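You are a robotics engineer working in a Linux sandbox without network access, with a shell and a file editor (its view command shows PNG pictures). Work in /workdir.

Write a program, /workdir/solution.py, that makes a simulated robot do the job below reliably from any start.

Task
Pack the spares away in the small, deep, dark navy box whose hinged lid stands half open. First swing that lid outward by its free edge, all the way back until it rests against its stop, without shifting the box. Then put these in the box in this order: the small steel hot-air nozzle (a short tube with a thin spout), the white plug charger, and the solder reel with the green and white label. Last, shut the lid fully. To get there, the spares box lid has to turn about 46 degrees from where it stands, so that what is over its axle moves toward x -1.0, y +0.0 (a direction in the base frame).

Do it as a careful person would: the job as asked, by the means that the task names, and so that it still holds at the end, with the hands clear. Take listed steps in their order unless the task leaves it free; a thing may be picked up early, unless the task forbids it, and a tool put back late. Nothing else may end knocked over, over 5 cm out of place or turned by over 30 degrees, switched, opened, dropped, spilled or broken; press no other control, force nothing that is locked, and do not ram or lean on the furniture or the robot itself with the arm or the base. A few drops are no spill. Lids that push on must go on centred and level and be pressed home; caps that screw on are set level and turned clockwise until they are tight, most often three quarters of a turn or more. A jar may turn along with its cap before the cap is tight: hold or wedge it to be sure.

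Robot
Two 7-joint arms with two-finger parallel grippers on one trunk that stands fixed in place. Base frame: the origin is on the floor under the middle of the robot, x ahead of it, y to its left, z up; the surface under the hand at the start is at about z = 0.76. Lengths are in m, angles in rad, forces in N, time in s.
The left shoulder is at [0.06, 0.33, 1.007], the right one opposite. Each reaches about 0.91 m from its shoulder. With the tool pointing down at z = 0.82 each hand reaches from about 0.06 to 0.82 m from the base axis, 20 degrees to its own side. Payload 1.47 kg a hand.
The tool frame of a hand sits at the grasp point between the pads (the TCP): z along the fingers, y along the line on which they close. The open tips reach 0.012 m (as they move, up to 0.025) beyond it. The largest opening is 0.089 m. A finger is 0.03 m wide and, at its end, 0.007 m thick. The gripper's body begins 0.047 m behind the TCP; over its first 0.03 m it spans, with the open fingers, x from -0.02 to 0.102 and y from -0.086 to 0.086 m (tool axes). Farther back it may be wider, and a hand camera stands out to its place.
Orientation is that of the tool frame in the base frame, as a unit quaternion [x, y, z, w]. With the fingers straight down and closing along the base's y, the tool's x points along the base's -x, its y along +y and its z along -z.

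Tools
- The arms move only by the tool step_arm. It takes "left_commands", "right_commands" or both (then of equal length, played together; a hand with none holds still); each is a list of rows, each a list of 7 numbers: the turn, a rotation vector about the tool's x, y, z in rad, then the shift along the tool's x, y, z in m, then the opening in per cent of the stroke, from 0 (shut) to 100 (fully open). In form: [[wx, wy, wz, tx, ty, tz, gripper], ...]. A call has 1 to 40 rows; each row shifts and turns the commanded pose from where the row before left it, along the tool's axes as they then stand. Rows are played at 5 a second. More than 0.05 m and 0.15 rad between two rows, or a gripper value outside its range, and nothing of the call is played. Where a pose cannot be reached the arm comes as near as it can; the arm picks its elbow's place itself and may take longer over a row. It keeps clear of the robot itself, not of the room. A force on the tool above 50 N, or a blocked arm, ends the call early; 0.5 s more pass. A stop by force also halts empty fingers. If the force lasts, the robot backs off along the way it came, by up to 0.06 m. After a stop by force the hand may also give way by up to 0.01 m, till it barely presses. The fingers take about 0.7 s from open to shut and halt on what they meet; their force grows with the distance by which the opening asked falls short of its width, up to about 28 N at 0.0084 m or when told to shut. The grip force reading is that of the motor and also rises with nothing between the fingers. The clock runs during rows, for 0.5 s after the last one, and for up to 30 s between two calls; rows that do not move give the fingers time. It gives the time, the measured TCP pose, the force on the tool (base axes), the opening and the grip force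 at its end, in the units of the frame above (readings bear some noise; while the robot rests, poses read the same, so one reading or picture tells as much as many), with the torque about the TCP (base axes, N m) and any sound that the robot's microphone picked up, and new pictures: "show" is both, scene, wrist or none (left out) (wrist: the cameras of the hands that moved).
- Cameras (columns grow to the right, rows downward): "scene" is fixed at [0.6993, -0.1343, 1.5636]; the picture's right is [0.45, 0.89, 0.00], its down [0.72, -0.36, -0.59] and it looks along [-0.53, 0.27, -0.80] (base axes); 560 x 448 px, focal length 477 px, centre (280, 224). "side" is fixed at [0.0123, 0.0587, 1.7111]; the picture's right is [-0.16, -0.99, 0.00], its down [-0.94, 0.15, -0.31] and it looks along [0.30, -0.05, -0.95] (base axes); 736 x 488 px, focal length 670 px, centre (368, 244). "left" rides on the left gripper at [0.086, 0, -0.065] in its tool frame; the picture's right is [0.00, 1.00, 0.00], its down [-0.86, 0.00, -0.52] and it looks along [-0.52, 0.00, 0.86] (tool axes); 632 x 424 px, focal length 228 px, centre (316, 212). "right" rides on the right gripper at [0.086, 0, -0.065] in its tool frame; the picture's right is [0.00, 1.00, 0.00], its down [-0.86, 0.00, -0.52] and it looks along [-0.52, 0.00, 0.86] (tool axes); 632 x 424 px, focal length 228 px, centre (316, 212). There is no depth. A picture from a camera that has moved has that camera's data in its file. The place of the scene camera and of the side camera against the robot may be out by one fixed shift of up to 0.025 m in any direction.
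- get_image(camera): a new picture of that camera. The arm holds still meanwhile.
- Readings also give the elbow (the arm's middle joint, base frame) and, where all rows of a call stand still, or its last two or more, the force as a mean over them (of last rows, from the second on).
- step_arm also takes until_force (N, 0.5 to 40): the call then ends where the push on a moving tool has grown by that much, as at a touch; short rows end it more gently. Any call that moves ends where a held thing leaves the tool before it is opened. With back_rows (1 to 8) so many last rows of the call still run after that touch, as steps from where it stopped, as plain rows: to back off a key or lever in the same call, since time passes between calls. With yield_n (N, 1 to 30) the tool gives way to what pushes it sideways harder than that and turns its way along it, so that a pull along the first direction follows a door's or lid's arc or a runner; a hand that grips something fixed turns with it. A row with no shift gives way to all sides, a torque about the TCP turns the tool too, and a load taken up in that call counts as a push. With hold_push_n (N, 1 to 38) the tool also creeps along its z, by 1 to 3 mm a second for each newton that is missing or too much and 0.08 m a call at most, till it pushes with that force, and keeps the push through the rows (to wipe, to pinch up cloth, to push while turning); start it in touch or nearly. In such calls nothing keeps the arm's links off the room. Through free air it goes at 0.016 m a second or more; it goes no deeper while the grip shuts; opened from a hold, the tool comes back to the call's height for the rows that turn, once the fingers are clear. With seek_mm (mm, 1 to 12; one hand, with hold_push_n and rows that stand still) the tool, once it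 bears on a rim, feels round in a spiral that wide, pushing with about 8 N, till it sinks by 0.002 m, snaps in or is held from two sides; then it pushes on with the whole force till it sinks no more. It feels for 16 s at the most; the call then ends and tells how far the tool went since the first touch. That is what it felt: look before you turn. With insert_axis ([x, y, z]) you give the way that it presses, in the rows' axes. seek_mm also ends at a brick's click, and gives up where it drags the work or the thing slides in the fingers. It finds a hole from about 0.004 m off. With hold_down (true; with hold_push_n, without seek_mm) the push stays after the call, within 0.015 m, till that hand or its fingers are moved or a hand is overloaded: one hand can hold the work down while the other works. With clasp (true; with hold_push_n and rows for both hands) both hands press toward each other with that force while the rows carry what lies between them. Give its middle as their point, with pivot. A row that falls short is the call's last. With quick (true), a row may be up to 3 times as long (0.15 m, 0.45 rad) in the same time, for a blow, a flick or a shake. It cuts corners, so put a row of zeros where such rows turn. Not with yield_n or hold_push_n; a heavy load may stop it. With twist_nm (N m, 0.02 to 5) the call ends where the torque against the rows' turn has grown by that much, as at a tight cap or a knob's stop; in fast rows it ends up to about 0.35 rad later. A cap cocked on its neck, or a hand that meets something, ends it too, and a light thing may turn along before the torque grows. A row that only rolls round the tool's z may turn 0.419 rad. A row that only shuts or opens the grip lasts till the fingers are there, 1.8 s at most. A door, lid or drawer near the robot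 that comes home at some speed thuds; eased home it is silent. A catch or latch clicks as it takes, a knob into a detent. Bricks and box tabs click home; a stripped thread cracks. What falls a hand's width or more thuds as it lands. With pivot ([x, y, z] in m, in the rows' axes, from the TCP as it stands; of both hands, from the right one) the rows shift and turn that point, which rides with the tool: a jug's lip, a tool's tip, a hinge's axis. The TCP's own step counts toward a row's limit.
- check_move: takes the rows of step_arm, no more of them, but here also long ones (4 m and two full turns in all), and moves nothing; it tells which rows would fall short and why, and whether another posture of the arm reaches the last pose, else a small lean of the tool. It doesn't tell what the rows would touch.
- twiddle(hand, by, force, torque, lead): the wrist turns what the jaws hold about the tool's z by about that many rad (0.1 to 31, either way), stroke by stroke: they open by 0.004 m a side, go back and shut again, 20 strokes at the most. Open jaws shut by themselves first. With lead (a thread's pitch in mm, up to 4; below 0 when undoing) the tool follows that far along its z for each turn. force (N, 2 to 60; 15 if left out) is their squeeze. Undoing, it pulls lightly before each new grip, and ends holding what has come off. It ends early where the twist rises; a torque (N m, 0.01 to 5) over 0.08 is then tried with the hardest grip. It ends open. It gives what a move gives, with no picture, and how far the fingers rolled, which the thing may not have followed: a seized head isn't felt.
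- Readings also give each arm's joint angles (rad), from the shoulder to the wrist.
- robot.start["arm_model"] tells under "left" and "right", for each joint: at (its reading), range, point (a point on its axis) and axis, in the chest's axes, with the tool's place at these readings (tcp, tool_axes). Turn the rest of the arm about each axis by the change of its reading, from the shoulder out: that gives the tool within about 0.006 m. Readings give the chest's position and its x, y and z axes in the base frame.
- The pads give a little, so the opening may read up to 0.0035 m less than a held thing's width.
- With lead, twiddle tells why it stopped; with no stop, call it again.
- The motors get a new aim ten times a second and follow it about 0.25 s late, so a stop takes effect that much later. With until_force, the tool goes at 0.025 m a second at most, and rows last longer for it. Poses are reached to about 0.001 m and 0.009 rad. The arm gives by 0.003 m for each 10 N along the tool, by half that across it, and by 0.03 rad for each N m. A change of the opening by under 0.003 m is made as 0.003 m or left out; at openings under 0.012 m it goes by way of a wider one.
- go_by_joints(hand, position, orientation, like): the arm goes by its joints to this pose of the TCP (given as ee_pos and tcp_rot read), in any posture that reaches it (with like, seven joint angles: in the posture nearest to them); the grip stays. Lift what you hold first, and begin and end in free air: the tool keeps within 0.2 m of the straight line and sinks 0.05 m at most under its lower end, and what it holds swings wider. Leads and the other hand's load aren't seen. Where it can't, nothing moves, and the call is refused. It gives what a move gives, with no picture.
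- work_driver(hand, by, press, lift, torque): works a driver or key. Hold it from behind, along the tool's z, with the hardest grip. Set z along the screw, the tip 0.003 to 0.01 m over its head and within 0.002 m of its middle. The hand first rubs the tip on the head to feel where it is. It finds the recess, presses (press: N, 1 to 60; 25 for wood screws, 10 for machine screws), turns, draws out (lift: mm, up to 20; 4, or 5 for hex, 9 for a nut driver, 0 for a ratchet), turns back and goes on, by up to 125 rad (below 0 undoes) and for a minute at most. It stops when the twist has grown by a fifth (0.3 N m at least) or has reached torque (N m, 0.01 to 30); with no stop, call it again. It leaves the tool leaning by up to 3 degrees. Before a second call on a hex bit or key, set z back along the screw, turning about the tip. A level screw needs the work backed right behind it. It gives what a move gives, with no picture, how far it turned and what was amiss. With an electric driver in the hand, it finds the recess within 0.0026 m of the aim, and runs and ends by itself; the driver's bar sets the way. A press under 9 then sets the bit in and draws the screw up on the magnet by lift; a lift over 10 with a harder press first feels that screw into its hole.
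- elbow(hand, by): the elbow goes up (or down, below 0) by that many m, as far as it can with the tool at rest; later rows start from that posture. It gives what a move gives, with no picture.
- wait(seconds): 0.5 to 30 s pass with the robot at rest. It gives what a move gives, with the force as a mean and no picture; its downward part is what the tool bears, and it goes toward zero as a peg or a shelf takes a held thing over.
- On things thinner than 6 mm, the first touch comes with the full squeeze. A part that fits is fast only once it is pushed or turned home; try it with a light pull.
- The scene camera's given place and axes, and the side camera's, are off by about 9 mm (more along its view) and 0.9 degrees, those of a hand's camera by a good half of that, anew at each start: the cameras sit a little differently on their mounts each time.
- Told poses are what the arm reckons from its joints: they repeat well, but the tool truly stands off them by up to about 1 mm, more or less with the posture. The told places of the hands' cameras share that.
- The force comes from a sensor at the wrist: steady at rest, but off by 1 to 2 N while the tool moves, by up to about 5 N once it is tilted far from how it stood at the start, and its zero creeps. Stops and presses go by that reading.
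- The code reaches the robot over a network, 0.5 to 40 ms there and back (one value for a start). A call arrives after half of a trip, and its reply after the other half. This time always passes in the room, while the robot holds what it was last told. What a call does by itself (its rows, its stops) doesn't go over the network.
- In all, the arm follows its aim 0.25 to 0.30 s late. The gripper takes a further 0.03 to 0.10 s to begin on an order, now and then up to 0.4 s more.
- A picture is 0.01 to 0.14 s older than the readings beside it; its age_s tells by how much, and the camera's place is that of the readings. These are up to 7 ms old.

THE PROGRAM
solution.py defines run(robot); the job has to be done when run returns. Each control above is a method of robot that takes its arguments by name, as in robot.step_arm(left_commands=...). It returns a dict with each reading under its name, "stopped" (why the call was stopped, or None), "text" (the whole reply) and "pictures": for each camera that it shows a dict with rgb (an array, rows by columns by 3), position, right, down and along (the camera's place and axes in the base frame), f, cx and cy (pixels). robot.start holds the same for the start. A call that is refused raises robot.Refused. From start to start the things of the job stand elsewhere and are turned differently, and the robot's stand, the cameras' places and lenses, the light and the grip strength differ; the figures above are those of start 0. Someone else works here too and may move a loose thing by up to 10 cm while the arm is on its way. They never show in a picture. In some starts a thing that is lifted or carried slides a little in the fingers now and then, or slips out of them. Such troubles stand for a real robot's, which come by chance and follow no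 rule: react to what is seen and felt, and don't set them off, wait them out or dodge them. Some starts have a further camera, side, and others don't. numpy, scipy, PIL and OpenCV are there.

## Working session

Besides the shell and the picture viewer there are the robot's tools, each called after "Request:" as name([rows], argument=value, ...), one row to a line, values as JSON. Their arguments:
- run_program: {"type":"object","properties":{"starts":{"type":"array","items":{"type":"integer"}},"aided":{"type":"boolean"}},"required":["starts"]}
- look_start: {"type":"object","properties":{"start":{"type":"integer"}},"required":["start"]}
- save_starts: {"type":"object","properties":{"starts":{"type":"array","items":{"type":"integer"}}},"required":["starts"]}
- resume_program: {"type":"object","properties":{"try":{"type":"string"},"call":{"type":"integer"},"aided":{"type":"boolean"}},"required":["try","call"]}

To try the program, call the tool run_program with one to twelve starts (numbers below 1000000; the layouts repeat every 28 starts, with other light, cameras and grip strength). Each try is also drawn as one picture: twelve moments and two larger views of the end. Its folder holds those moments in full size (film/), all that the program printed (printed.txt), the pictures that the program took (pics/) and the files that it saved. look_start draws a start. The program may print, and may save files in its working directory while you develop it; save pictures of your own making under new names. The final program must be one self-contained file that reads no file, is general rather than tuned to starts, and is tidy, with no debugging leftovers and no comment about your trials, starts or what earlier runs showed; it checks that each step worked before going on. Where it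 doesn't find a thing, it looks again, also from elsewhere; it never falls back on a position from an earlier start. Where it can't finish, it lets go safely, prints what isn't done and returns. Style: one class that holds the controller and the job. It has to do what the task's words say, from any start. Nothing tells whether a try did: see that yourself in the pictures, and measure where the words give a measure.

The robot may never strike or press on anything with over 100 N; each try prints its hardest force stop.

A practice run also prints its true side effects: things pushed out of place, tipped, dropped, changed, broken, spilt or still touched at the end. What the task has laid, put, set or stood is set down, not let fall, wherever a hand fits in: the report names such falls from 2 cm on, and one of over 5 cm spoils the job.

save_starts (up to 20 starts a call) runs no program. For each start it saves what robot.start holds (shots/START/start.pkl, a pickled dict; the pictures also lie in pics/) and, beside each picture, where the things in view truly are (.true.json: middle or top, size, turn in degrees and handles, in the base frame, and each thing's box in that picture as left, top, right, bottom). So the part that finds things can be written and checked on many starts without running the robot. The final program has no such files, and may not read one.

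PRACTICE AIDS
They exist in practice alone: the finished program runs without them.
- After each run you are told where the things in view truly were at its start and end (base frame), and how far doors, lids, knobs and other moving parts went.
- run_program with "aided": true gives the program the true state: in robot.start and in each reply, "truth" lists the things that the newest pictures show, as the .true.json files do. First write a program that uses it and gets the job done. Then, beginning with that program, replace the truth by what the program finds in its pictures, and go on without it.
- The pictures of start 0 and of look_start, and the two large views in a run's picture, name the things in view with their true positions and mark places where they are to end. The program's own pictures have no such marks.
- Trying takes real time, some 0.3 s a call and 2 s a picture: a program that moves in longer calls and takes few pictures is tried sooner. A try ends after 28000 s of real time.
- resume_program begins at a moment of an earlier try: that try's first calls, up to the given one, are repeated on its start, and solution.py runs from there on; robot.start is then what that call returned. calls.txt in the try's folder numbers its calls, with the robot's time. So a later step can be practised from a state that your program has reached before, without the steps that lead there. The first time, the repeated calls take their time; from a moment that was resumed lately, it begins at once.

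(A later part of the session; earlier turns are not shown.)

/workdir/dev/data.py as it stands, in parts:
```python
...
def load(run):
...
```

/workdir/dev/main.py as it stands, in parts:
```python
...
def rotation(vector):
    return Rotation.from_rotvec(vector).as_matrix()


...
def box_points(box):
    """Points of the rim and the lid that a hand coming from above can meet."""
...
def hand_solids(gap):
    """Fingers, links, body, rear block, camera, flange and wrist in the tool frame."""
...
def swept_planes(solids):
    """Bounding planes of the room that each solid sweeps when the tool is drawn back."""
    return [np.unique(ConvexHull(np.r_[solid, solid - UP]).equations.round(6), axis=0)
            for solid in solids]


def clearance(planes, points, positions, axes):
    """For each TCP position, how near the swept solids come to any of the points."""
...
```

```bash
cd /workdir; cat src/b_vision.py; cat dev/x_resume.py; cat dev/build.sh dev/exp.sh
```

```text
# ---------------------------------------------------------------- views

def blur(image, sigma):
    return cv2.GaussianBlur(image, (0, 0), sigma)


def ramp(value, low, high):
    return np.clip((value - low) / (high - low), 0, 1)


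def set_mount(view, mount):
    """Correct the camera's told pose by a shift and a turn in its own axes."""
    view.eye = view.told_eye + view.told_axes @ mount[:3]
    view.axes = view.told_axes @ rotation(mount[3:])


def project(view, points):
    local = (points - view.eye) @ view.axes
    return view.centre + view.f * local[..., :2] / np.maximum(local[..., 2:], 1e-3)


def cast(view, pixels, z):
    flat = (pixels - view.centre) / view.f
    rays = np.concatenate([flat, np.ones_like(flat[..., :1])], -1) @ view.axes.T
    return view.eye + rays * (z - view.eye[2]) / rays[..., 2:]


def sample(image, pixels, outside=np.nan):
    count = pixels.size // 2
    rows = np.pad(pixels.reshape(-1, 2).astype(np.float32), ((0, 1024 - count % 1024), (0, 0)))
    values = cv2.remap(image, rows.reshape(-1, 1024, 2), None, cv2.INTER_LINEAR,
                       borderMode=cv2.BORDER_CONSTANT, borderValue=(outside,) * 4)
    return values.reshape(-1, *image.shape[2:])[:count].reshape(pixels.shape[:-1] + image.shape[2:])


def cover(view, solids, margin=0):
    """The pixels that these solids cover, widened by a margin."""
    mask = np.zeros(view.pale.shape, np.uint8)
    for solid in solids:
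        corners = np.round(8 * project(view, solid)).astype(np.int32)
        cv2.fillConvexPoly(mask, cv2.convexHull(corners), 1, shift=3)
    return cv2.dilate(mask, np.ones((2 * margin + 1,) * 2, np.uint8))


def make_view(picture, hand, mount, in_the_way):
    """A picture with its camera, and its colours judged against those of the bench's wood."""
    view = SimpleNamespace(
        hand=hand, in_the_way=in_the_way, f=picture["f"],
        centre=np.array([picture["cx"], picture["cy"]]) - 0.5,
        told_eye=np.array(picture["position"], float),
        told_axes=Rotation.from_matrix(
            np.c_[picture["right"], picture["down"], picture["along"]]).as_matrix())
    set_mount(view, mount)
    rgb = picture["rgb"].astype(np.float32)
    smooth = blur(rgb, 0.6) + 4
    bench = sample(smooth, project(view, grid(BENCH_AREA, 0.005, BENCH_Z)), 1).reshape(-1, 3)
    bench = bench[bench[:, 0] >= min(70, bench[:, 0].max())]
    warmth = bench[:, 0] / bench[:, 2]
    wood = np.median(bench[warmth >= np.percentile(warmth, 50)], axis=0)
    red, green, blue = np.moveaxis(np.log(smooth / wood), 2, 0)
    view.tone = red + green
    view.grey = blue - red
    view.linear = blur((rgb[..., 0] / wood[0]) ** 2.2, 0.4)
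    view.glint = ramp((blur(rgb[..., 0], 0.8) - blur(rgb[..., 0], 3)) / wood[0], 0, 0.2)
    view.light = ramp(red, -1.0, -0.5)
    view.wood = view.light * ramp(view.grey, 0.3, 0.2)
    view.pale = ramp(view.grey, 0.12, 0.38) * ramp(view.grey, 0.95, 0.75) * ramp(blue, -0.8, -0.4)
    view.white = view.pale * ramp(blue, 0.2, 0.5)
    view.green = view.pale * ramp(green - (red + blue) / 2, 0.15, 0.35)
    view.purple = ramp(blue - green, 0.6, 0.8) * ramp(blue, -1.3, -0.9)
    return view


def hand_mask(view):
    return cover(view, view.in_the_way, 3)


def gather(views, masks, colour, points):
    """One row per view of a colour's strength at these points; NaN where it doesn't show them."""
    return np.array([sample(np.where(mask, np.float32("nan"), getattr(view, colour)),
                            project(view, points)) for view, mask in zip(views, masks)])


def mean_seen(values, axis=0):
    return np.nansum(values, axis) / np.maximum(np.isfinite(values).sum(axis), 1)


# ---------------------------------------------------------------- calibration

def peak_offset(left, middle, right):
    return 0.5 * (left - right) / (left - 2 * middle + right - 1e-12)


def match_bench(views, reach):
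    """For each pair of views, pairs of pixels that show the same spot of the bench's grain."""
    cell, half = 0.0015, 12
    plane, wide = grid(BENCH_AREA, cell, BENCH_Z), half + reach
    grain, usable = [], []
    for view in views:
        pixels = project(view, plane)
        tone = sample(view.tone, pixels, 0)
        wood = blur(sample(view.wood, pixels, 0), 1.5) > 0.6
        wood &= np.linalg.norm(plane - view.eye, axis=2) < 0.62
        wood = cv2.erode(wood.astype(np.uint8), np.ones((2 * half + 5,) * 2, np.uint8))
        usable.append(np.pad(wood[wide:-wide, wide:-wide], wide))
        grain.append(blur(tone, 1.0) - blur(tone, 6))
    matches = []
    for a, b in itertools.combinations(range(len(views)), 2):
        spots = cv2.goodFeaturesToTrack(grain[a], 60, 0.03, 12, mask=usable[a] & usable[b],
                                        blockSize=15)
        pairs = []
        for j, i in [] if spots is None else spots[:, 0].astype(int):
            score = cv2.matchTemplate(grain[b][i - wide:i + wide + 1, j - wide:j + wide + 1],
                                      grain[a][i - half:i + half + 1, j - half:j + half + 1],
                                      cv2.TM_CCOEFF_NORMED)
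            di, dj = np.unravel_index(score.argmax(), score.shape)
            if score.max() > 0.7 and 0 < di < 2 * reach and 0 < dj < 2 * reach:
                shift = np.array([di - reach + peak_offset(*score[di - 1:di + 2, dj]),
                                  dj - reach + peak_offset(*score[di, dj - 1:dj + 2]), 0])
                pairs.append([project(views[a], plane[i, j]),
                              project(views[b], plane[i, j] + cell * shift)])
        if pairs:
            matches.append((views[a], views[b], np.array(pairs)))
    return matches


def match_misses(matches, snap):
    """How far the rays of each match pass each other, on the bench or on the table around it.

    Without snap a match may also lie between the two levels, though it is drawn to the bench.
    """
    high, low = (np.concatenate([cast(a, pairs[:, 0], z) - cast(b, pairs[:, 1], z)
                                 for a, b, pairs in matches])[:, :2] for z in (BENCH_Z, TABLE_Z))
    step = low - high
    share = np.clip(-(high * step).sum(1) / (step ** 2).sum(1), 0, 1)[:, None]
    return high + step * (share.round() if snap else 0.85 * share)


def calibrate(views):
    """Each hand camera's mount error, such that all views agree on the bench; None if they don't."""
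    spread = np.array([[0.004] * 3 + [0.008] * 3] * 2 + [[0.0005] * 3 + [0.001] * 3] * len(views))

    def misses(x):
        errors = x.reshape(-1, 6) * spread
        for view, own in zip(views, errors[2:]):
            set_mount(view, errors[list(SIDE).index(view.hand)] + own)
        return match_misses(matches, snap)

    def cost(x):
        miss = misses(x) / tolerance
        return np.r_[(0.7 * miss / (1 + (miss ** 2).sum(1, keepdims=True)) ** 0.4).ravel(), x]

    x = np.zeros(spread.size)
    for reach, tolerance, snap in ((20, 0.002, False), (11, 0.0007, True)):
        matches = match_bench(views, reach)
        if len(matches) < len(views):
            return None
        x = least_squares(cost, x, ftol=1e-4).x
        miss = np.median(np.linalg.norm(misses(x), axis=1))
    return dict(zip(SIDE, x.reshape(-1, 6) * spread)) if miss < 0.0015 else None


# ---------------------------------------------------------------- fitting outlines

def outline(view, mask, solids):
    """Points on the solids' unhidden outline, as weights of their corners, with outward normals."""
    first = np.cumsum([0, *map(len, solids)])
    weights, normals = [np.zeros((0, first[-1]))], [np.zeros((0, 2))]
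    for k, solid in enumerate(solids):
        corners = project(view, solid).astype(np.float32)
        hull = cv2.convexHull(corners, returnPoints=False)[:, 0]
        hidden = mask | cover(view, solids[:k] + solids[k + 1:])
        for a, b in zip(hull, np.roll(hull, -1)):
            edge = corners[b] - corners[a]
            length = np.linalg.norm(edge)
            if not 0.3 < length < 2000:
                continue
            count = max(1, int(length / 3))
            share = (np.arange(count) + 0.5) / count
            normal = np.array([edge[1], -edge[0]]) / length
            pixels = corners[a] + share[:, None] * edge
            share = share[~sample(hidden, np.array([pixels, pixels + 3 * normal]), 1).any(0)]
            weight = np.zeros((len(share), first[-1]))
            weight[:, first[k] + a], weight[:, first[k] + b] = 1 - share, share
            weights.append(weight)
            normals.append(np.tile(normal, (len(share), 1)))
    return np.concatenate(weights), np.concatenate(normals)


def find_edges(image, is_edge, pixels, normals, reach):
    """The sharpest fitting step along each normal, and whether there is one."""
    steps = np.arange(-reach - 2, reach + 2.1, 0.5)
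    profiles = np.nan_to_num(sample(image, pixels[:, None] + steps[:, None] * normals[:, None]))
    windows = np.lib.stride_tricks.sliding_window_view(profiles, 9, axis=1)
    sharpness = np.abs(np.sqrt(windows[..., 3] + 0.01) - np.sqrt(windows[..., 5] + 0.01))
    strength = sharpness * is_edge(windows[..., 0], windows[..., -1])
    best = (strength * np.exp(-0.3 * (steps[4:-4] / reach) ** 2)).argmax(1)
    window = windows[np.arange(len(best)), best]
    inside = np.clip((window[:, -1:] - window) / (window[:, -1:] - window[:, :1] + 1e-6), 0, 1)
    offsets = steps[best] + 0.5 * (inside.sum(1) - 0.5)
    found = strength.any(1) & (best > 0) & (best < 4 * reach)
    return pixels + offsets[:, None] * normals, found


def box_edges(view, pixels, normals, reach):
    """Edges of the box; against a dark ground there is no telling."""
    edges, found = find_edges(
        view.linear, lambda inner, outer: (inner < 0.27 * np.minimum(outer, 1)) & (outer > 0.06),
        pixels, normals, reach)
    return edges, found, sample(view.light, pixels + 3 * normals, 0) < 0.5


def spare_edges(view, pixels, normals, reach):
    """Edges of a spare, whose colour bleeds out a little; against glare there is no telling."""
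    edges, found = find_edges(view.pale, lambda inner, outer: inner - outer > 0.35,
                              pixels, normals, reach)
    return edges - 0.6 * normals, found, sample(view.pale, pixels + 3 * normals, 0) > 0.5


def fit_outline(views, masks, solids_at, edges_of, guess, scale, reaches):
    """Parameters that lay the solids' outline on the edges, and a tally of the outline's points."""
    def misses(x):
        corners = np.concatenate(solids_at(x))
        return np.concatenate([((project(view, weights @ corners) - edges) * normals).sum(1)
                               for view, weights, normals, edges in found_edges])

    x = np.array(guess, float)
    for reach in reaches:
        solids, found_edges, total, blind = solids_at(x), [], 0, 0
        for view, mask in zip(views, masks):
            weights, normals = outline(view, mask, solids)
            pixels = project(view, weights @ np.concatenate(solids))
            edges, found, no_telling = edges_of(view, pixels, normals, reach)
            found_edges.append((view, weights[found], normals[found], edges[found]))
            total, blind = total + len(found), blind + (no_telling & ~found).sum()
        x = least_squares(lambda x: np.r_[misses(x), 0.05 * (x - guess) / scale], x,
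                          loss="cauchy", f_scale=reach / 5, x_scale=scale, ftol=1e-4).x
    return x, SimpleNamespace(agreeing=(np.abs(misses(x)) < 1.2).sum(), blind=blind, total=total)


# ---------------------------------------------------------------- finding things

def contrast(inside, around, radius, near, far):
    """Means of one map over a disc and of another over a ring, about every cell."""
    distance = np.hypot(*np.mgrid[-int(far):int(far) + 1, -int(far):int(far) + 1])
    disc, ring = distance <= radius, (distance >= near) & (distance <= far)
    return cv2.filter2D(inside, -1, disc / disc.sum()), cv2.filter2D(around, -1, ring / ring.sum())


def fit_box(views, guess):
    """The box near the guess, with the share and the count of outline points that agree."""
    box, tally = fit_outline(views, [hand_mask(view) for view in views], box_solids, box_edges,
                             guess, [0.001, 0.001, 0.02, 0.01], (10, 5, 3))
    possible = -0.1 < box[3] < LID_STOP + 0.1
    return box, possible * tally.agreeing / max(tally.total - tally.blind, 1), tally.agreeing


def best_box(fits):
    return max(fits, key=lambda fit: fit[1] * fit[2])


def box_has_moved(views, box, tolerance):
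    """Whether the views show enough of the box's place, and the box not in it."""
    place, tally = fit_outline(views, [hand_mask(view) for view in views],
                               lambda place: box_solids([*place, *box[2:]]), box_edges,
                               box[:2], [0.001, 0.001], (10, 5, 3))
    telling = tally.total - tally.blind
    return telling > 50 and (tally.agreeing < telling / 3
                             or np.linalg.norm(place - box[:2]) > tolerance)


def search_box(views):
    """The best fit at the largest patch that is dark in all views and has wood around it."""
    masks = [hand_mask(view) for view in views]

    def darkness(points):
        light = gather(views, masks, "light", points)
        return np.isfinite(light).any(0) * (1 - np.nan_to_num(light).max(0))

    plane = grid(BENCH_AREA, 0.005, BENCH_Z + 0.01)
    wood = np.nan_to_num(gather(views, masks, "wood", plane)).max(0)
    dark, wooden = contrast(darkness(plane), wood, 10, 15, 18)
    spots = grid(square(plane.reshape(-1, 3)[(dark ** 2 * wooden).argmax()], 0.02), 0.005, 0)
    spots, headings, fits = spots.reshape(-1, 1, 3), np.radians(np.arange(0, 360, 10)), []
    for angle in LID_GUESSES:
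        probes = np.array([np.concatenate([0.9 * solid + 0.1 * solid.mean(0)
                                           for solid in box_solids([0, 0, heading, angle])[:2]])
                           for heading in headings])
        scores = darkness(probes[:, None] + spots).mean(2)
        best = scores.max(1)
        peaks = np.flatnonzero(best == ndimage.maximum_filter1d(best, 9, mode="wrap"))
        fits += [fit_box(views, [*spots[scores[k].argmax(), 0, :2], headings[k], angle])
                 for k in peaks[np.argsort(-best[peaks])][:3]]
    return best_box(fits)


def spare_masks(views, box, inside):
    """What each view hides of the inside of the box, or else of the bench."""
    solids = box_solids(box)
    if inside:
        return [hand_mask(view) | cover(view, solids[1:]) | 1 - cover(view, [box_mouth(box)])
                for view in views]
    return [hand_mask(view) | cover(view, solids, 2) for view in views]


def turn_to_prongs(views, masks, spare):
    """The charger's heading, toward the end at which its prongs show as ridges."""
    across = grid((-0.0045, 0.0075, -0.0095, 0.01), 0.00095, 0)[:, ::10]
    lines = np.array([prong.mean(0) + across for prong in spare.rest.solids[1:]])
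    evidence = []
    for heading in (spare.heading, spare.heading + np.pi):
        points = placed([lines], spare.position, heading)[0]
        values = np.array([gather(views, masks, colour, points) for colour in ("grey", "tone")])
        evidence.append(mean_seen(np.abs(np.diff(values, axis=-1)).min(-1).ravel()))
    return spare.heading + np.pi * np.argmax(evidence)


def face_middle(rest, heading):
    return rotation(heading * UP) @ np.r_[rest.face[0].mean(0)[:2], rest.level]


def fit_spare(views, masks, guess):
    """The guess brought onto the pictures, with a score from 0 to 1 for outline and colour."""
    z, rest = guess.position[2], guess.rest
    steepness = np.array([(view.eye - guess.position)[2] / np.linalg.norm(view.eye - guess.position)
                          for view in views])
    best = np.argsort(-steepness)[:5]
    mirror = placed(rest.mirror, guess.position, guess.heading)
    views, masks = [views[k] for k in best], [masks[k] for k in best]
    (x, y, heading), tally = fit_outline(
        views, [mask | cover(view, mirror) for view, mask in zip(views, masks)],
        lambda p: placed(rest.face, [p[0], p[1], z], p[2]), spare_edges,
        [*guess.position[:2], guess.heading], [0.001, 0.001, 0.05], (7, 3, 3))
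    spare = SimpleNamespace(name=guess.name, rest=rest, position=np.array([x, y, z]),
                            heading=heading if rest.period else guess.heading)
    top = spare.position + face_middle(rest, heading) + circle(0.6 * rest.size, 0)
    pale, white, green = (mean_seen(gather(views, masks, colour, top).ravel())
                          for colour in ("pale", "white", "green"))
    colour = {"nozzle": 1.4 * pale, "charger": white - 3 * green,
              "reel": 1.2 * pale - white + 3 * green}[spare.name]
    telling = max(tally.total - tally.blind, 0.6 * tally.total, 12 * np.sqrt(len(views)))
    spare.score = np.clip(colour, 0, 1) * tally.agreeing / telling
    return spare


def overlap(views, masks, spare):
    """How well the spare's face covers what is pale at its place, from 0 to 1."""
    face, shares = placed(spare.rest.face, spare.position, spare.heading), []
    for view, mask in zip(views, masks):
        near = cover(view, face, 12) > mask
        pale, model = view.pale[near], cover(view, face)[near]
        shares.append((pale * model).sum() / (np.maximum(pale, model).sum() + 10))
    return np.median(shares)


def search_spare(views, masks, name, area, rest, z=BENCH_Z):
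    """The best fit of a spare that lies so on a support at height z."""
    cell, fits = 0.002, []
    plane, size = grid(area, cell, z + rest.level), rest.size / cell
    values = gather(views, masks, "pale", plane)
    pale = mean_seen(values) * (np.isfinite(values).sum(0) >= min(2, len(views)))
    inner, outer = contrast(pale, pale, 0.8 * size, 1.3 * size, 1.3 * size + 3)
    _, wooden = contrast(pale, mean_seen(gather(views, masks, "wood", plane)) * (1 - pale),
                         size, size + 3, size + 8)
    score = (inner - outer) * (ramp(wooden, 0.05, 0.25) if z == BENCH_Z else 1)
    peaks = np.flatnonzero(score == ndimage.maximum_filter(score, 15))
    for peak in peaks[np.argsort(-score.flat[peaks])][:4]:
        for heading in np.arange(0, max(rest.period, 0.1), np.pi / (8 if rest.fallen else 4)):
            position = plane.reshape(-1, 3)[peak] - face_middle(rest, heading)
            guess = SimpleNamespace(name=name, rest=rest, position=position, heading=heading)
            fits.append(fit_spare(views, masks, guess))
    return max(fits, key=lambda spare: spare.score)


def search_dropped(views, masks, name, area):
    """The best fit of a spare that may lie in any way, on the bench or on the table around it.

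    Pictures hardly tell the two levels apart, so it is given as on the bench.
    """
    fits = [search_spare(views, masks, name, area, rest, z)
            for rest in RESTS[name] for z in (BENCH_Z, TABLE_Z)]
    for fit in fits:
        fit.score = 0.3 * fit.score + overlap(views, masks, fit)
        fit.position[2] = BENCH_Z
    return max(fits, key=lambda spare: spare.score)


def search_in_box(views, box, name):
    """Where this spare shows in the box, if it does. Of the nozzle only the spout's rim glints."""
    colour, z, least_area = {"nozzle": ("glint", 0.034, 4e-6), "charger": ("pale", 0.024, 6e-4),
                             "reel": ("green", 0.044, 1e-4)}[name]
    plane = grid(square(box, 0.07), 0.001, FLOOR_Z + z)
    values = gather(views, spare_masks(views, box, True), colour, plane)
    shows = (values > 0.4).sum(0) >= 2
    return plane[shows].mean(0) if shows.sum() * 1e-6 > least_area else None


def panel_points(views, box):
    """Top points of the tall blue panel: the room that looks purple from all sides."""
    masks = spare_masks(views, box, False)
    room = np.array([grid(BENCH_AREA, 0.006, z) for z in np.arange(0.84, 0.97, 0.02)])
    purple = gather(views, masks, "purple", room)
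    solid = (mean_seen(purple) > 0.7) & (np.isfinite(purple).sum(0) >= 3)
    standing = ndimage.binary_dilation(solid.sum(0) >= 3)
    top = np.where(solid, room[..., 2], 0).max(0)
    return np.c_[room[0][standing][:, :2], ndimage.maximum_filter(top, 7)[standing] + 0.01]


def run2(robot):
    import pickle,glob,os
    key='%s %s'%(robot.start['left_joint angles'],robot.start['right_joint angles'])
    run=pickle.load(open('/workdir/dev/moments.pkl','rb'))
    k=min(run,key=lambda m:np.abs(m[0]-np.r_[robot.start['left_joint angles'],robot.start['right_joint angles']]).max())
    _,start,homes,mounts,packed=k
    robot.start=dict(robot.start)
    for n in start: robot.start.setdefault(n,start[n])
    P=SparesPacker(robot); P.homes=dict(homes); P.mounts=mounts
    P.run()
cd /workdir; cat src/a_models.py src/b_vision.py src/c_job.py > dev/main.py; cp dev/main.py solution.py
if [ "$1" != final ]; then cat >> solution.py <<X

import sys; sys.path.insert(0,'/workdir/dev'); import hook
_run=run
def run(robot): hook.logged(_run,robot)
X
fi
python -c "import ast;ast.parse(open('/workdir/solution.py').read())"
# builds solution.py = main + experiment file (defines run2(robot)) + hook
cd /workdir; sh dev/build.sh final; cat $1 >> solution.py; cat >> solution.py <<Y

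import sys; sys.path.insert(0,'/workdir/dev'); import hook
def run(robot): hook.logged(run2,robot)
Y
```

```bash
cd /workdir; sh dev/exp.sh dev/x_resume.py; ls runs | tail -8; ls runs | grep -E "019_start32|016_start13|019_start29"
```

```text
019_start35
019_start36
019_start37
019_start38
019_start39
020_start32
021_start29
022_start6
016_start13
019_start29
019_start32
```

Request:
resume_program(try="019_start32", call=47, aided=true)

```text
start 32: the program ran to its end; ended at 405 s after 177 calls; force stops 0; side effects: none; picture: runs/023_start32/film.png
truly, at the start (base frame, m): spares box lid middle [0.503, 0.142, 0.877], turned to 53.8 degrees (shut 0.0, open 100.0); spare hot-air nozzle middle [0.351, 0.245, 0.777], turned 138.0 degrees; navy spares box middle [0.525, 0.135, 0.797], turned 72.0 degrees; plug charger middle [0.424, 0.192, 0.772], turned 80.0 degrees; solder reel middle [0.384, -0.08, 0.772], turned 92.0 degrees; soldering station cord middle [0.621, -0.279, 0.795]; opened phone housing middle [0.64, 0.18, 0.753], turned 170.0 degrees
truly, at the end (base frame, m): spares box lid middle [0.482, 0.153, 0.884], turned to 100.0 degrees (shut 0.0, open 100.0); spare hot-air nozzle middle [0.407, 0.085, 0.777], turned 127.0 degrees; navy spares box middle [0.537, 0.126, 0.797], turned 64.0 degrees; plug charger middle [0.424, 0.192, 0.772], turned 79.0 degrees; solder reel middle [0.384, -0.08, 0.772], turned 92.0 degrees; orange keypad flex middle [0.636, 0.158, 0.753], turned 162.0 degrees; opened phone housing middle [0.64, 0.18, 0.753], turned 170.0 degrees
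truly, parts that move: spares box lid turns from 0 (shut) to 100 (open) degrees: 53.8 at the start, 53.8 to 100 on the way, 100 at the end; tool case lid turns from 0 (shut) to 105 (open) degrees: -0 at the start, -0 to -0 on the way, -0 at the end; iron power switch turns from -12 (shut) to 12 (open) degrees: -12 at the start, -12 to -12 on the way, -12 at the end; iron temperature knob turns from 0 (shut) to 270 (open) degrees: 0 at the start, 0 to 0 on the way, 0 at the end
Setback (pack the nozzle): no hand has room to take the nozzle
Setback (pack the nozzle): the box seemed to have moved
Setback (pack the nozzle): the nozzle slipped out of the fingers
Setback (pack the nozzle): the nozzle is not in the box yet
Setback (pack the nozzle): the right hand did not get there (out of reach)
Setback (clear the hands): the right hand did not get there (out of reach)
NOT DONE: pack the nozzle, pack the charger, pack the reel, shut the lid
```

```bash
cd /workdir; cat runs/023_start32/printed.txt | tail -20; python dev/story.py 023_start32 nozzle 2>&1 | head -70 | cut -c1-220
```

```text
Setback (pack the nozzle): no hand has room to take the nozzle
Setback (pack the nozzle): the box seemed to have moved
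Setback (pack the nozzle): the nozzle slipped out of the fingers
Setback (pack the nozzle): the nozzle is not in the box yet
Setback (pack the nozzle): the right hand did not get there (out of reach)
Setback (clear the hands): the right hand did not get there (out of reach)
NOT DONE: pack the nozzle, pack the charger, pack the reel, shut the lid
5    true [0.49, 0.216, 0.769] 111
# no hand has room to take the nozzle
49 ck/pick/feel_down l [0.494 0.221 0.79 ] 0.0465 [167.  30.] S [0.504 0.215 0.76 ] 167 0.78
51 ack/pick/set_jaws l [0.493 0.221 0.794] 0.0227 [167.  30.]  [0.504 0.215 0.76 ] 167 0.78
55    true [0.303, 0.038, 0.893] 35
# the box seemed to have moved
# the nozzle slipped out of the fingers
82    true [0.5, -0.113, 0.772] 90
108 ck/pick/feel_down l [ 0.5   -0.12   0.787] 0.0465 [89. 30.] S [ 0.5   -0.132  0.76 ] 89 0.84
110 ack/pick/set_jaws l [ 0.501 -0.119  0.791] 0.0224 [88. 30.]  [ 0.5   -0.132  0.76 ] 89 0.84
114    true [0.321, 0.023, 0.902] 15
116 put_away/set_down l [0.399 0.069 0.788] 0.0224 [ 30. -45.] S [ 0.5   -0.132  0.76 ] 89 0.84
117 set_down/set_jaws l [0.399 0.069 0.788] 0.0263 [ 30. -45.]  [ 0.5   -0.132  0.76 ] 89 0.84
122    true [0.389, 0.07, 0.771] 90
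# the nozzle is not in the box yet
137 ck/pick/feel_down l [0.393 0.069 0.787] 0.0456 [164.  30.] S [0.406 0.066 0.76 ] 164 0.81
139 ack/pick/set_jaws l [0.393 0.069 0.791] 0.0224 [165.  30.]  [0.406 0.066 0.76 ] 164 0.81
140 y/carry/rise/move l [0.353 0.08  0.865] 0.0 [165.  30.] S [0.406 0.066 0.76 ] 164 0.81
# the nozzle slipped out of the fingers
144    true [0.37, 0.075, 0.769] 111
160 ck/pick/feel_down r [0.374 0.074 0.788] 0.0456 [161.  30.] S [0.385 0.071 0.76 ] 161 0.85
162 ack/pick/set_jaws r [0.373 0.074 0.792] 0.0224 [161.  30.]  [0.385 0.071 0.76 ] 161 0.85
166    true [0.327, 0.134, 0.892] 44
168 put_away/set_down r [0.401 0.086 0.788] 0.0224 [-30. -45.] S [0.385 0.071 0.76 ] 161 0.85
169 set_down/set_jaws r [0.4   0.087 0.788] 0.0269 [-30. -45.]  [0.385 0.071 0.76 ] 161 0.85
# the right hand did not get there (out of reach)
# the right hand did not get there (out of reach)
# the right hand did not get there (out of reach)
# the right hand did not get there (out of reach)
# the right hand did not get there (out of reach)
# # NOT DONE: pack the nozzle, pack the charger, pac
```

View /workdir/runs/023_start32/film.png

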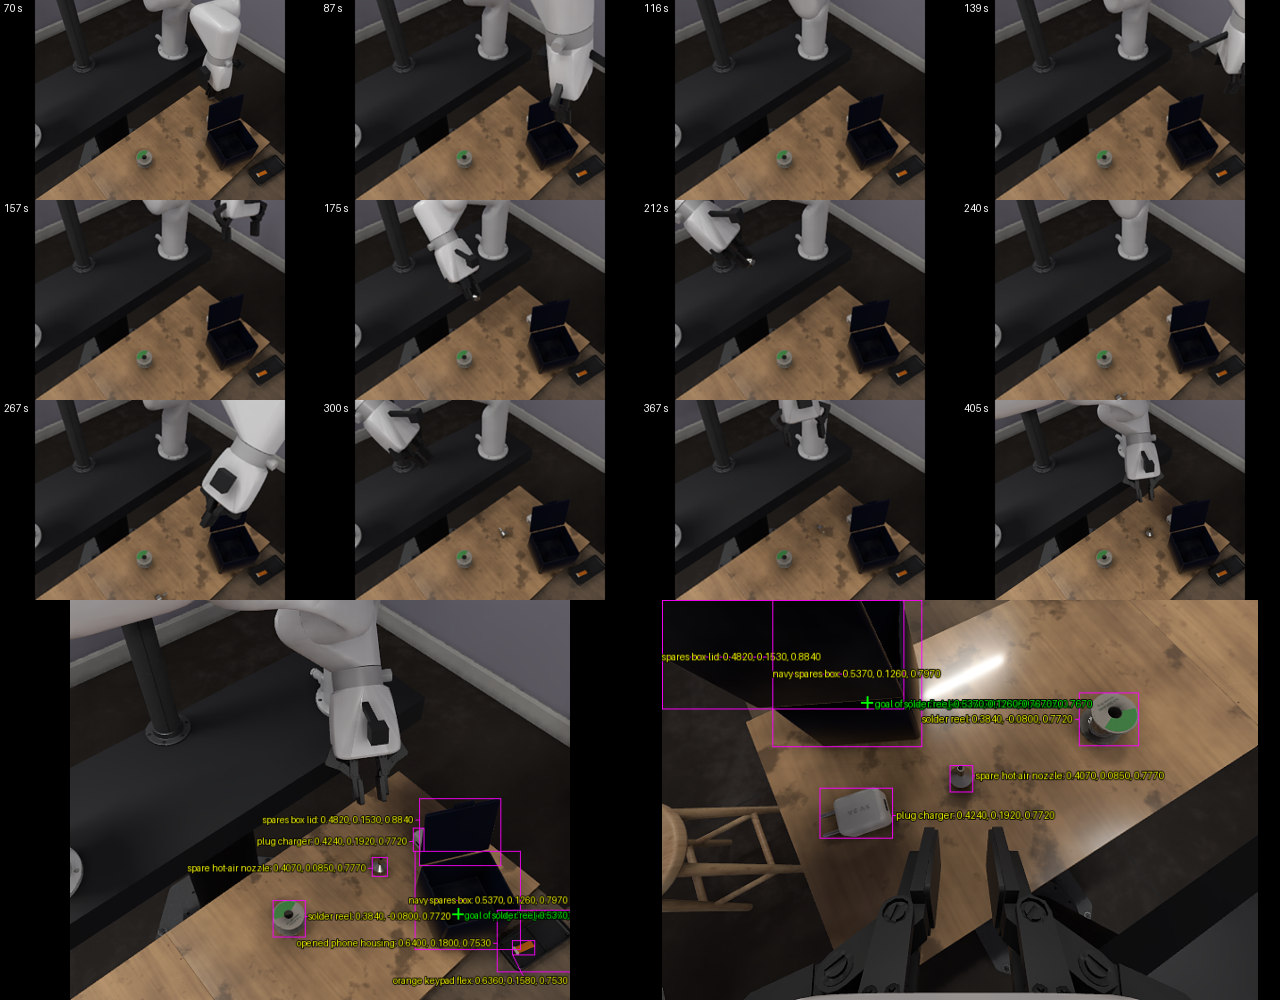

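```bash
cd /workdir; cat dev/story.py; cat dev/hook.py | head -80; sed -n 40,62p runs/023_start32/trace.txt | cut -c1-200; tail -14 runs/023_start32/trace.txt | cut -c1-250
```

```text
import pickle,numpy as np,sys
from scipy.spatial.transform import Rotation as R
run,name=sys.argv[1:3]
start,calls=pickle.load(open('/workdir/runs/%s/calls.pkl'%run,'rb')); last=None
for l in open('/workdir/runs/%s/trace.txt'%run).read().split('\n'):
    if not l or l[0]=='R': continue
    if l[0]=='#':
        if 'Done: pack the '+name in l: break
        if name in l: print('#',l.split('): ')[-1][:50])
        continue
    i=int(l.split()[0]); n,kw,o=calls[i-1]; tag=l.split()[2]
    if n=='wait': continue
    if n=='get_image':
        t=[t for t in o['truth'] if name in t['name'] and 'box' not in t['name']]
        if t and (last is None or t[0]['tilt']!=last[1] or np.abs(np.subtract(t[0]['centre'],last[0])).max()>.003) and t[0]['centre'][2]<.95: last=(t[0]['centre'],t[0]['tilt']); print(i,'   true',*last)
    elif (tag.endswith(('pick/set_jaws','set_down/set_jaws')) or o['stopped']) and n=='step_arm':
        h=[k for k in kw if k.endswith('_commands')][0].split('_')[0]; s=o['snap']['spares'][name]
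        print(i,tag[-17:],h[0],np.round(o[h+'_ee_pos'],3),o[h+'_finger_gap'],R.from_quat(o[h+'_tcp_rot']).as_euler('ZYX',degrees=True).round()[:2],'S'*bool(o['stopped']),s[0].round(3),round(np.degrees(s[1])),round(float(s[2]),2))
import pickle,time,numpy as np,traceback
import sys,copy
def snap():
    f=sys._getframe()
    while f:
        p=f.f_locals.get('self')
        if type(p).__name__=='SparesPacker':
            return dict(box=copy.deepcopy(p.box),spares={k:(v.position.copy(),v.heading,getattr(v,'score',0)) for k,v in p.spares.items()},packed=copy.deepcopy(p.packed),held=p.held and copy.deepcopy(p.held.solids),mounts=p.mounts)
        f=f.f_back
class Logger:
    def __init__(s,robot):
        s._r=robot; s.start=robot.start; s.Refused=robot.Refused; s.calls=[]; s.f=open('trace.txt','w')
    def __getattr__(s,n):
        def call(**kw):
            try: out=getattr(s._r,n)(**kw)
            except s.Refused as e: s.f.write('REFUSED %s %s\n'%(n,str(e)[:300])); raise
            s.calls.append((n,kw,out)); out['snap']=snap()
            fn=[f.name for f in traceback.extract_stack()[:-1] if f.filename.endswith('solution.py') and f.name not in('run','attempt','<lambda>','play')]
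            if n=='wait': s.f.write('%d t%.1f %s\n'%(len(s.calls),out['time_s'],'/'.join(fn)+'/wait'))
            elif n!='get_image':
                h=kw.get('hand') or [k for k in kw if k.endswith('_commands')][0].split('_')[0]
                s.f.write('%d t%.1f %s %s n%d %s gap %.4f F%s q%s el%.2f %s%s\n'%(len(s.calls),out['time_s'],'/'.join(fn),h,len(kw.get(h+'_commands',[])),out[h+'_ee_pos'],out[h+'_finger_gap'],out[h+'_wrist_force'],np.round(out[h+'_joint angles'],1).tolist(),out[h+'_elbow'][2],(out['stopped'] or '')[:110],[l for l in out['text'].split('\n') if 'heard' in l or 'out of reach' in l] or ''))
            else:
                T=[(t['name'][-8:],t['centre'],t.get('now',t.get('yaw')),t.get('tilt')) for t in out.get('truth',[]) if t['name'] in('spares box lid','navy spares box','spare hot-air nozzle','plug charger','solder reel')]
                s.f.write('%d PIC %s %s\n'%(len(s.calls),'/'.join(fn),T))
            s.f.flush(); return out
        return call
def logged(run,robot):
    L=Logger(robot); said=set()
    def say(*a):
        t=' '.join(map(str,a)); L.f.write('# '+t+'\n')
        if t not in said and not t.startswith('Done'): print(t[:160])
        said.add(t)
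    run.__globals__['print']=say
    try: run(L)
    finally: pickle.dump((L.start,L.calls),open('calls.pkl','wb'))
class Refused(Exception): pass
class Replay:
        s.start,s.calls=pickle.load(open(path,'rb')); s.i=0; s.Refused=Refused
    def __getattr__(s,n):
        def call(**kw):
            m,k,out=s.calls[s.i]; s.i+=1
            if m!=n: raise KeyboardInterrupt('replay differs at %d'%s.i)
            return out
        return call
37 PIC run2/pack/find/home_in/observe/look [(' box lid', [0.466, 0.154, 0.884], 100.0, None), ('r nozzle', [0.49, 0.216, 0.769], -48.0, 111), ('ares box', [0.525, 0.135, 0.797], 72.0, 0), (' charger',
38 t147.2 run2/pack/find/home_in/observe/fly left n0 [0.5057, 0.2152, 1.0297] gap 0.0888 F[0.3, 0.5, 0.2] q[0.1, -0.1, 0.2, 1.9, 0.0, 1.3, 2.0] el1.30 
39 t148.2 run2/pack/find/home_in/observe/look/wait
40 PIC run2/pack/find/home_in/observe/look [(' box lid', [0.466, 0.154, 0.884], 100.0, None), ('r nozzle', [0.49, 0.216, 0.769], -48.0, 111), ('ares box', [0.525, 0.135, 0.797], 72.0, 0), (' charger',
41 t156.6 run2/pack/pick/fly left n0 [0.3681, 0.2885, 1.0303] gap 0.0888 F[0.2, 0.8, 0.4] q[0.0, -1.0, -0.0, 2.8, 0.3, 0.9, 2.8] el1.20 
42 t157.8 run2/pack/pick/move left n3 [0.4049, 0.2679, 0.9593] gap 0.0465 F[0.5, 0.7, 0.5] q[0.1, -0.8, -0.0, 2.9, 0.4, 0.5, 2.7] el1.25 
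43 t158.8 run2/pack/pick/look/wait
44 PIC run2/pack/pick/look [(' box lid', [0.466, 0.154, 0.884], 100.0, None), ('r nozzle', [0.49, 0.216, 0.769], -48.0, 111), ('ares box', [0.525, 0.135, 0.797], 72.0, 0), (' charger', [0.424, 0.192, 
45 t160.5 run2/pack/pick/move left n5 [0.4736, 0.2328, 0.8345] gap 0.0465 F[0.6, 0.9, 0.4] q[1.2, -0.0, -0.8, 2.6, 1.5, 0.0, 1.8] el1.30 
46 t161.6 run2/pack/pick/look/wait
47 PIC run2/pack/pick/look [(' box lid', [0.466, 0.154, 0.884], 100.0, None), ('r nozzle', [0.49, 0.216, 0.769], -48.0, 111), ('ares box', [0.525, 0.135, 0.797], 72.0, 0), (' charger', [0.424, 0.192, 
48 t164.2 run2/pack/pick/move left n10 [0.4939, 0.2201, 0.7943] gap 0.0465 F[0.6, 0.7, 0.4] q[1.2, 0.3, -0.8, 2.5, 1.9, 0.2, 1.5] el1.28 
49 t165.5 run2/pack/pick/feel_down left n4 [0.4935, 0.2206, 0.7903] gap 0.0465 F[0.6, 0.5, 0.7] q[1.2, 0.3, -0.8, 2.5, 1.9, 0.2, 1.5] el1.28 stopped in row 4 (left hand): the force on the tool changed
50 t166.4 run2/pack/pick/move left n2 [0.4928, 0.2212, 0.7937] gap 0.0465 F[0.6, 0.7, 0.3] q[1.2, 0.3, -0.8, 2.5, 1.9, 0.2, 1.5] el1.28 
51 t167.6 run2/pack/pick/set_jaws left n1 [0.4928, 0.2211, 0.7938] gap 0.0227 F[0.5, 0.6, 0.8] q[1.2, 0.3, -0.8, 2.5, 1.9, 0.2, 1.5] el1.28 
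52 t169.6 run2/pack/put_away/carry/rise/move left n5 [0.4373, 0.2522, 0.9006] gap 0.0227 F[0.5, 0.8, 0.1] q[0.3, -0.4, -0.1, 2.9, 0.5, 0.2, 2.6] el1.29 
53 t175.3 run2/pack/put_away/carry/move left n25 [0.2769, 0.0395, 0.8981] gap 0.0227 F[1.0, 1.3, 0.9] q[0.8, -0.4, 0.5, 2.8, -1.0, 0.7, 2.0] el1.29 
54 t176.3 run2/pack/put_away/look/wait
55 PIC run2/pack/put_away/look [(' box lid', [0.482, 0.153, 0.884], 100.0, None), ('r nozzle', [0.303, 0.038, 0.893], 25.0, 35), ('ares box', [0.537, 0.126, 0.797], 64.0, 0), (' charger', [0.424, 0.19
56 t178.6 run2/pack/put_away/check_box/observe/fly/rise/move left n8 [0.1432, 0.0388, 1.0298] gap 0.0227 F[0.8, 1.1, 0.9] q[1.2, -0.7, 0.6, 2.6, -0.5, 1.3, 1.8] el1.26 
57 t183.5 run2/pack/put_away/check_box/observe/fly left n0 [0.5235, 0.1365, 1.0302] gap 0.0227 F[0.2, 0.4, -0.1] q[0.4, 0.1, -0.0, 1.8, 0.0, 1.3, -2.0] el1.29 
58 t184.6 run2/pack/put_away/check_box/observe/look/wait
59 PIC run2/pack/put_away/check_box/observe/look [(' box lid', [0.482, 0.153, 0.884], 100.0, None), ('r nozzle', [0.513, 0.126, 1.008], -70.0, 81), ('ares box', [0.537, 0.126, 0.797], 64.0, 0), (' cha
# Setback (pack the nozzle): the right hand did not get there (out of reach)
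172 t400.6 run2/pack/find/home_in/observe/use/park/fly/rise/move right n10 [0.3313, 0.1258, 0.8662] gap 0.0263 F[-0.2, 0.0, -0.6] q[1.3, 0.5, 0.0, 1.8, -0.8, 1.3, 2.3] el1.24 ['right hand out of reach, approached as far as the arm can: row 1 (row 1: 
# Setback (pack the nozzle): the right hand did not get there (out of reach)
173 t401.4 run2/pack/find/home_in/observe/use/park/fly/rise/move right n10 [0.3313, 0.1257, 0.8661] gap 0.0263 F[-0.3, 0.1, -0.7] q[1.3, 0.5, 0.0, 1.8, -0.8, 1.3, 2.3] el1.24 ['right hand out of reach, approached as far as the arm can: row 1 (row 1: 
# Setback (pack the nozzle): the right hand did not get there (out of reach)
174 t402.2 run2/pack/find/home_in/observe/use/park/fly/rise/move right n10 [0.3313, 0.1257, 0.8661] gap 0.0263 F[-0.1, 0.1, -0.5] q[1.3, 0.5, 0.0, 1.8, -0.8, 1.3, 2.3] el1.24 ['right hand out of reach, approached as far as the arm can: row 1 (row 1: 
# Setback (pack the nozzle): the right hand did not get there (out of reach)
175 t403.0 run2/pack/find/home_in/observe/use/park/fly/rise/move right n10 [0.3313, 0.1257, 0.8661] gap 0.0263 F[-0.1, 0.1, -0.7] q[1.3, 0.5, 0.0, 1.8, -0.8, 1.3, 2.3] el1.24 ['right hand out of reach, approached as far as the arm can: row 1 (row 1: 
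# Setback (pack the nozzle): the right hand did not get there (out of reach)
176 t403.8 run2/park/fly/rise/move right n10 [0.3313, 0.1257, 0.8661] gap 0.0263 F[-0.1, 0.0, -0.5] q[1.3, 0.5, 0.0, 1.8, -0.8, 1.3, 2.3] el1.24 ['right hand out of reach, approached as far as the arm can: row 1 (row 1: the arm would meet the other a
# Setback (clear the hands): the right hand did not get there (out of reach)
177 t404.5 run2/park/fly/rise/move right n10 [0.3313, 0.1257, 0.8661] gap 0.0263 F[-0.4, 0.2, -0.6] q[1.3, 0.5, 0.0, 1.8, -0.8, 1.3, 2.3] el1.24 ['right hand out of reach, approached as far as the arm can: row 1 (row 1: the arm would meet the other a
# Setback (clear the hands): the right hand did not get there (out of reach)
# NOT DONE: pack the nozzle, pack the charger, pack the reel, shut the lid
```

```bash
cd /workdir; python - <<'E'
import pickle
start,calls=pickle.load(open('runs/023_start32/calls.pkl','rb'))
o=calls[171][2]
print([l for l in o['text'].split('\n') if 'out of reach' in l][0][:400])
print(o['left_ee_pos'],o['left_elbow'],o['left_joint angles'],o['right_elbow'])
E
grep -E "^(16[3-9]|17[01]) " runs/023_start32/trace.txt | grep -v PIC | cut -c1-200; grep -E "^(5[6-9]|6[0-9]|7[0-9]) " runs/023_start32/trace.txt | grep -v -E "PIC|wait" | cut -c1-200
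```

```text
right hand out of reach, approached as far as the arm can: row 1 (row 1: the arm would meet the other arm; short by 0.023 m and 0.0 rad)
[0.3401, 0.48, 1.1203] [-0.029, 0.284, 1.287] [-0.48, -0.52, -0.009, 2.084, -0.005, 1.578, -0.485] [0.109, -0.154, 1.242]
163 t379.4 run2/pack/put_away/carry/rise/move right n5 [0.3131, 0.0942, 0.8997] gap 0.0224 F[-0.4, -0.1, -0.8] q[1.0, 0.2, 0.3, 2.1, -0.7, 1.0, -1.2] el1.29 
164 t385.4 run2/pack/put_away/carry/move right n28 [0.3039, 0.1406, 0.9] gap 0.0224 F[-0.1, 0.1, -0.8] q[1.3, 0.3, 0.1, 1.9, -0.8, 1.2, 2.1] el1.27 ['right hand out of reach, approached as far as the 
165 t386.4 run2/pack/put_away/look/wait
167 t392.3 run2/pack/put_away/set_down/move right n26 [0.3813, 0.0974, 0.8103] gap 0.0224 F[0.2, 0.3, -0.3] q[1.2, 0.6, -0.0, 1.9, -0.9, 1.1, 2.3] el1.23 
168 t395.5 run2/pack/put_away/set_down right n13 [0.4013, 0.0861, 0.7884] gap 0.0224 F[-0.2, 0.2, -0.4] q[1.2, 0.6, -0.0, 1.9, -0.9, 1.0, 2.3] el1.22 stopped in row 13 (right hand): the force on the t
169 t396.5 run2/pack/put_away/set_down/set_jaws right n1 [0.4004, 0.0871, 0.7883] gap 0.0269 F[-0.1, -0.4, 2.0] q[1.2, 0.6, -0.0, 1.9, -0.9, 1.0, 2.3] el1.22 
170 t399.1 run2/pack/put_away/set_down/move right n10 [0.3393, 0.1221, 0.8574] gap 0.0263 F[-0.1, 0.0, -0.7] q[1.3, 0.5, 0.0, 1.8, -0.8, 1.2, 2.3] el1.24 
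171 t399.8 run2/pack/put_away/set_down/rise/move right n10 [0.3315, 0.1255, 0.866] gap 0.0263 F[-0.6, 0.1, -0.5] q[1.3, 0.5, 0.0, 1.8, -0.8, 1.3, 2.3] el1.24 ['right hand out of reach, approached as f
56 t178.6 run2/pack/put_away/check_box/observe/fly/rise/move left n8 [0.1432, 0.0388, 1.0298] gap 0.0227 F[0.8, 1.1, 0.9] q[1.2, -0.7, 0.6, 2.6, -0.5, 1.3, 1.8] el1.26 
57 t183.5 run2/pack/put_away/check_box/observe/fly left n0 [0.5235, 0.1365, 1.0302] gap 0.0227 F[0.2, 0.4, -0.1] q[0.4, 0.1, -0.0, 1.8, 0.0, 1.3, -2.0] el1.29 
60 t187.6 run2/pack/put_away/check_box/observe/fly left n0 [0.5235, 0.1365, 1.0298] gap 0.0227 F[0.3, 0.4, 0.3] q[0.5, 0.1, -0.1, 1.8, 0.0, 1.3, -0.0] el1.30 
63 t191.7 run2/pack/put_away/check_box/observe/fly left n0 [0.5233, 0.1357, 1.0301] gap 0.0227 F[0.5, 0.5, 0.0] q[0.5, 0.1, -0.1, 1.8, 0.0, 1.3, 2.0] el1.29 
66 t198.6 run2/pack/observe/fly left n0 [0.5366, 0.1265, 1.03] gap 0.0227 F[0.0, 0.4, -0.3] q[0.3, 0.1, 0.1, 1.7, -0.0, 1.3, -2.0] el1.29 
69 t202.7 run2/pack/observe/fly left n0 [0.5367, 0.1266, 1.0302] gap 0.0227 F[0.1, 0.6, -0.4] q[0.4, 0.1, 0.0, 1.7, 0.0, 1.3, -0.0] el1.29 
72 t206.8 run2/pack/observe/fly left n0 [0.5367, 0.1267, 1.03] gap 0.0227 F[0.5, 0.2, -0.2] q[0.5, 0.1, -0.1, 1.7, 0.0, 1.3, 2.0] el1.29 
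75 t212.3 run2/pack/put_away/carry/move left n16 [0.1912, -0.0521, 1.0297] gap 0.0227 F[1.0, 1.3, 0.9] q[1.0, 0.0, 0.6, 2.0, -0.6, 1.7, 2.3] el1.30 
78 t217.8 run2/pack/put_away/check_box/observe/fly left n0 [0.4395, 0.0403, 1.0144] gap 0.0000 F[2.3, 1.3, -0.9] q[0.5, -0.1, 0.1, 2.0, 0.2, 1.1, -1.1] el1.30 stopped (left hand): the held thing left 
79 t218.5 run2/pack/find/home_in/observe/fly/rise/move left n1 [0.4375, 0.0427, 1.0304] gap 0.0000 F[0.4, 0.3, -0.5] q[0.5, -0.1, 0.1, 2.0, 0.2, 1.1, -1.1] el1.30 
```

```bash
cd /workdir; cat > /tmp/t1.py <<'E'
import sys,pickle,numpy as np
sys.path.insert(0,'/workdir/dev')
import main as M
from scipy.spatial.transform import Rotation as R
start,calls=pickle.load(open('runs/023_start32/calls.pkl','rb'))
def tool(o,h='left'): return np.array(o[h+'_ee_pos']),R.from_quat(o[h+'_tcp_rot']).as_matrix()
box=calls[52][2]['snap']['box']; print(box)
pts=M.box_points(box)
prev=calls[40][2]
for i in (42,45,48,49,50,52,53):
    n,kw,o=calls[i-1]; p,A=tool(prev); out=[]
    for row in kw['left_commands']:
        p=p+A@row[3:6]; A=A@M.rotation(row[:3])
        pl=M.swept_planes(M.hand_solids(o['left_finger_gap']))
        c=[M.clearance([f],pts,p,A)[0] for f in pl]
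        out.append('%d:%d'%(round(min(c)*1000),np.argmin(c)))
    print(i,' '.join(out)); prev=o
E
python /tmp/t1.py; ls runs/023_start32/film | head -20; ls runs/023_start32/pics | sed -n 8,16p
```

```text
[0.52353653 0.13583525 5.97643123 1.74053389]
42 99:0 73:0 46:0
45 32:0 24:0 16:0 8:0 2:0
48 0:0 0:0 0:0 0:0 0:0 0:0 0:0 1:0 1:0 1:0
49 2:0 2:6 4:6 3:6
50 2:0 2:0
52 3:0 3:0 8:0 14:0 20:0
53 27:0 31:0 32:0 33:0 31:0 24:3 16:3 15:3 15:2 15:2 16:2 18:2 24:2 30:2 32:2 40:3 50:3 53:5 65:5 77:0 86:0 93:0 98:0 100:0 99:0
00_70s.png
01_87s.png
02_116s.png
03_139s.png
04_157s.png
05_175s.png
06_212s.png
07_240s.png
08_267s.png
09_300s.png
10_367s.png
11_405s.png
078_right.png
081_right.json
081_right.png
085_right.json
085_right.png
090_left.json
090_left.png
094_left.json
094_left.png
```

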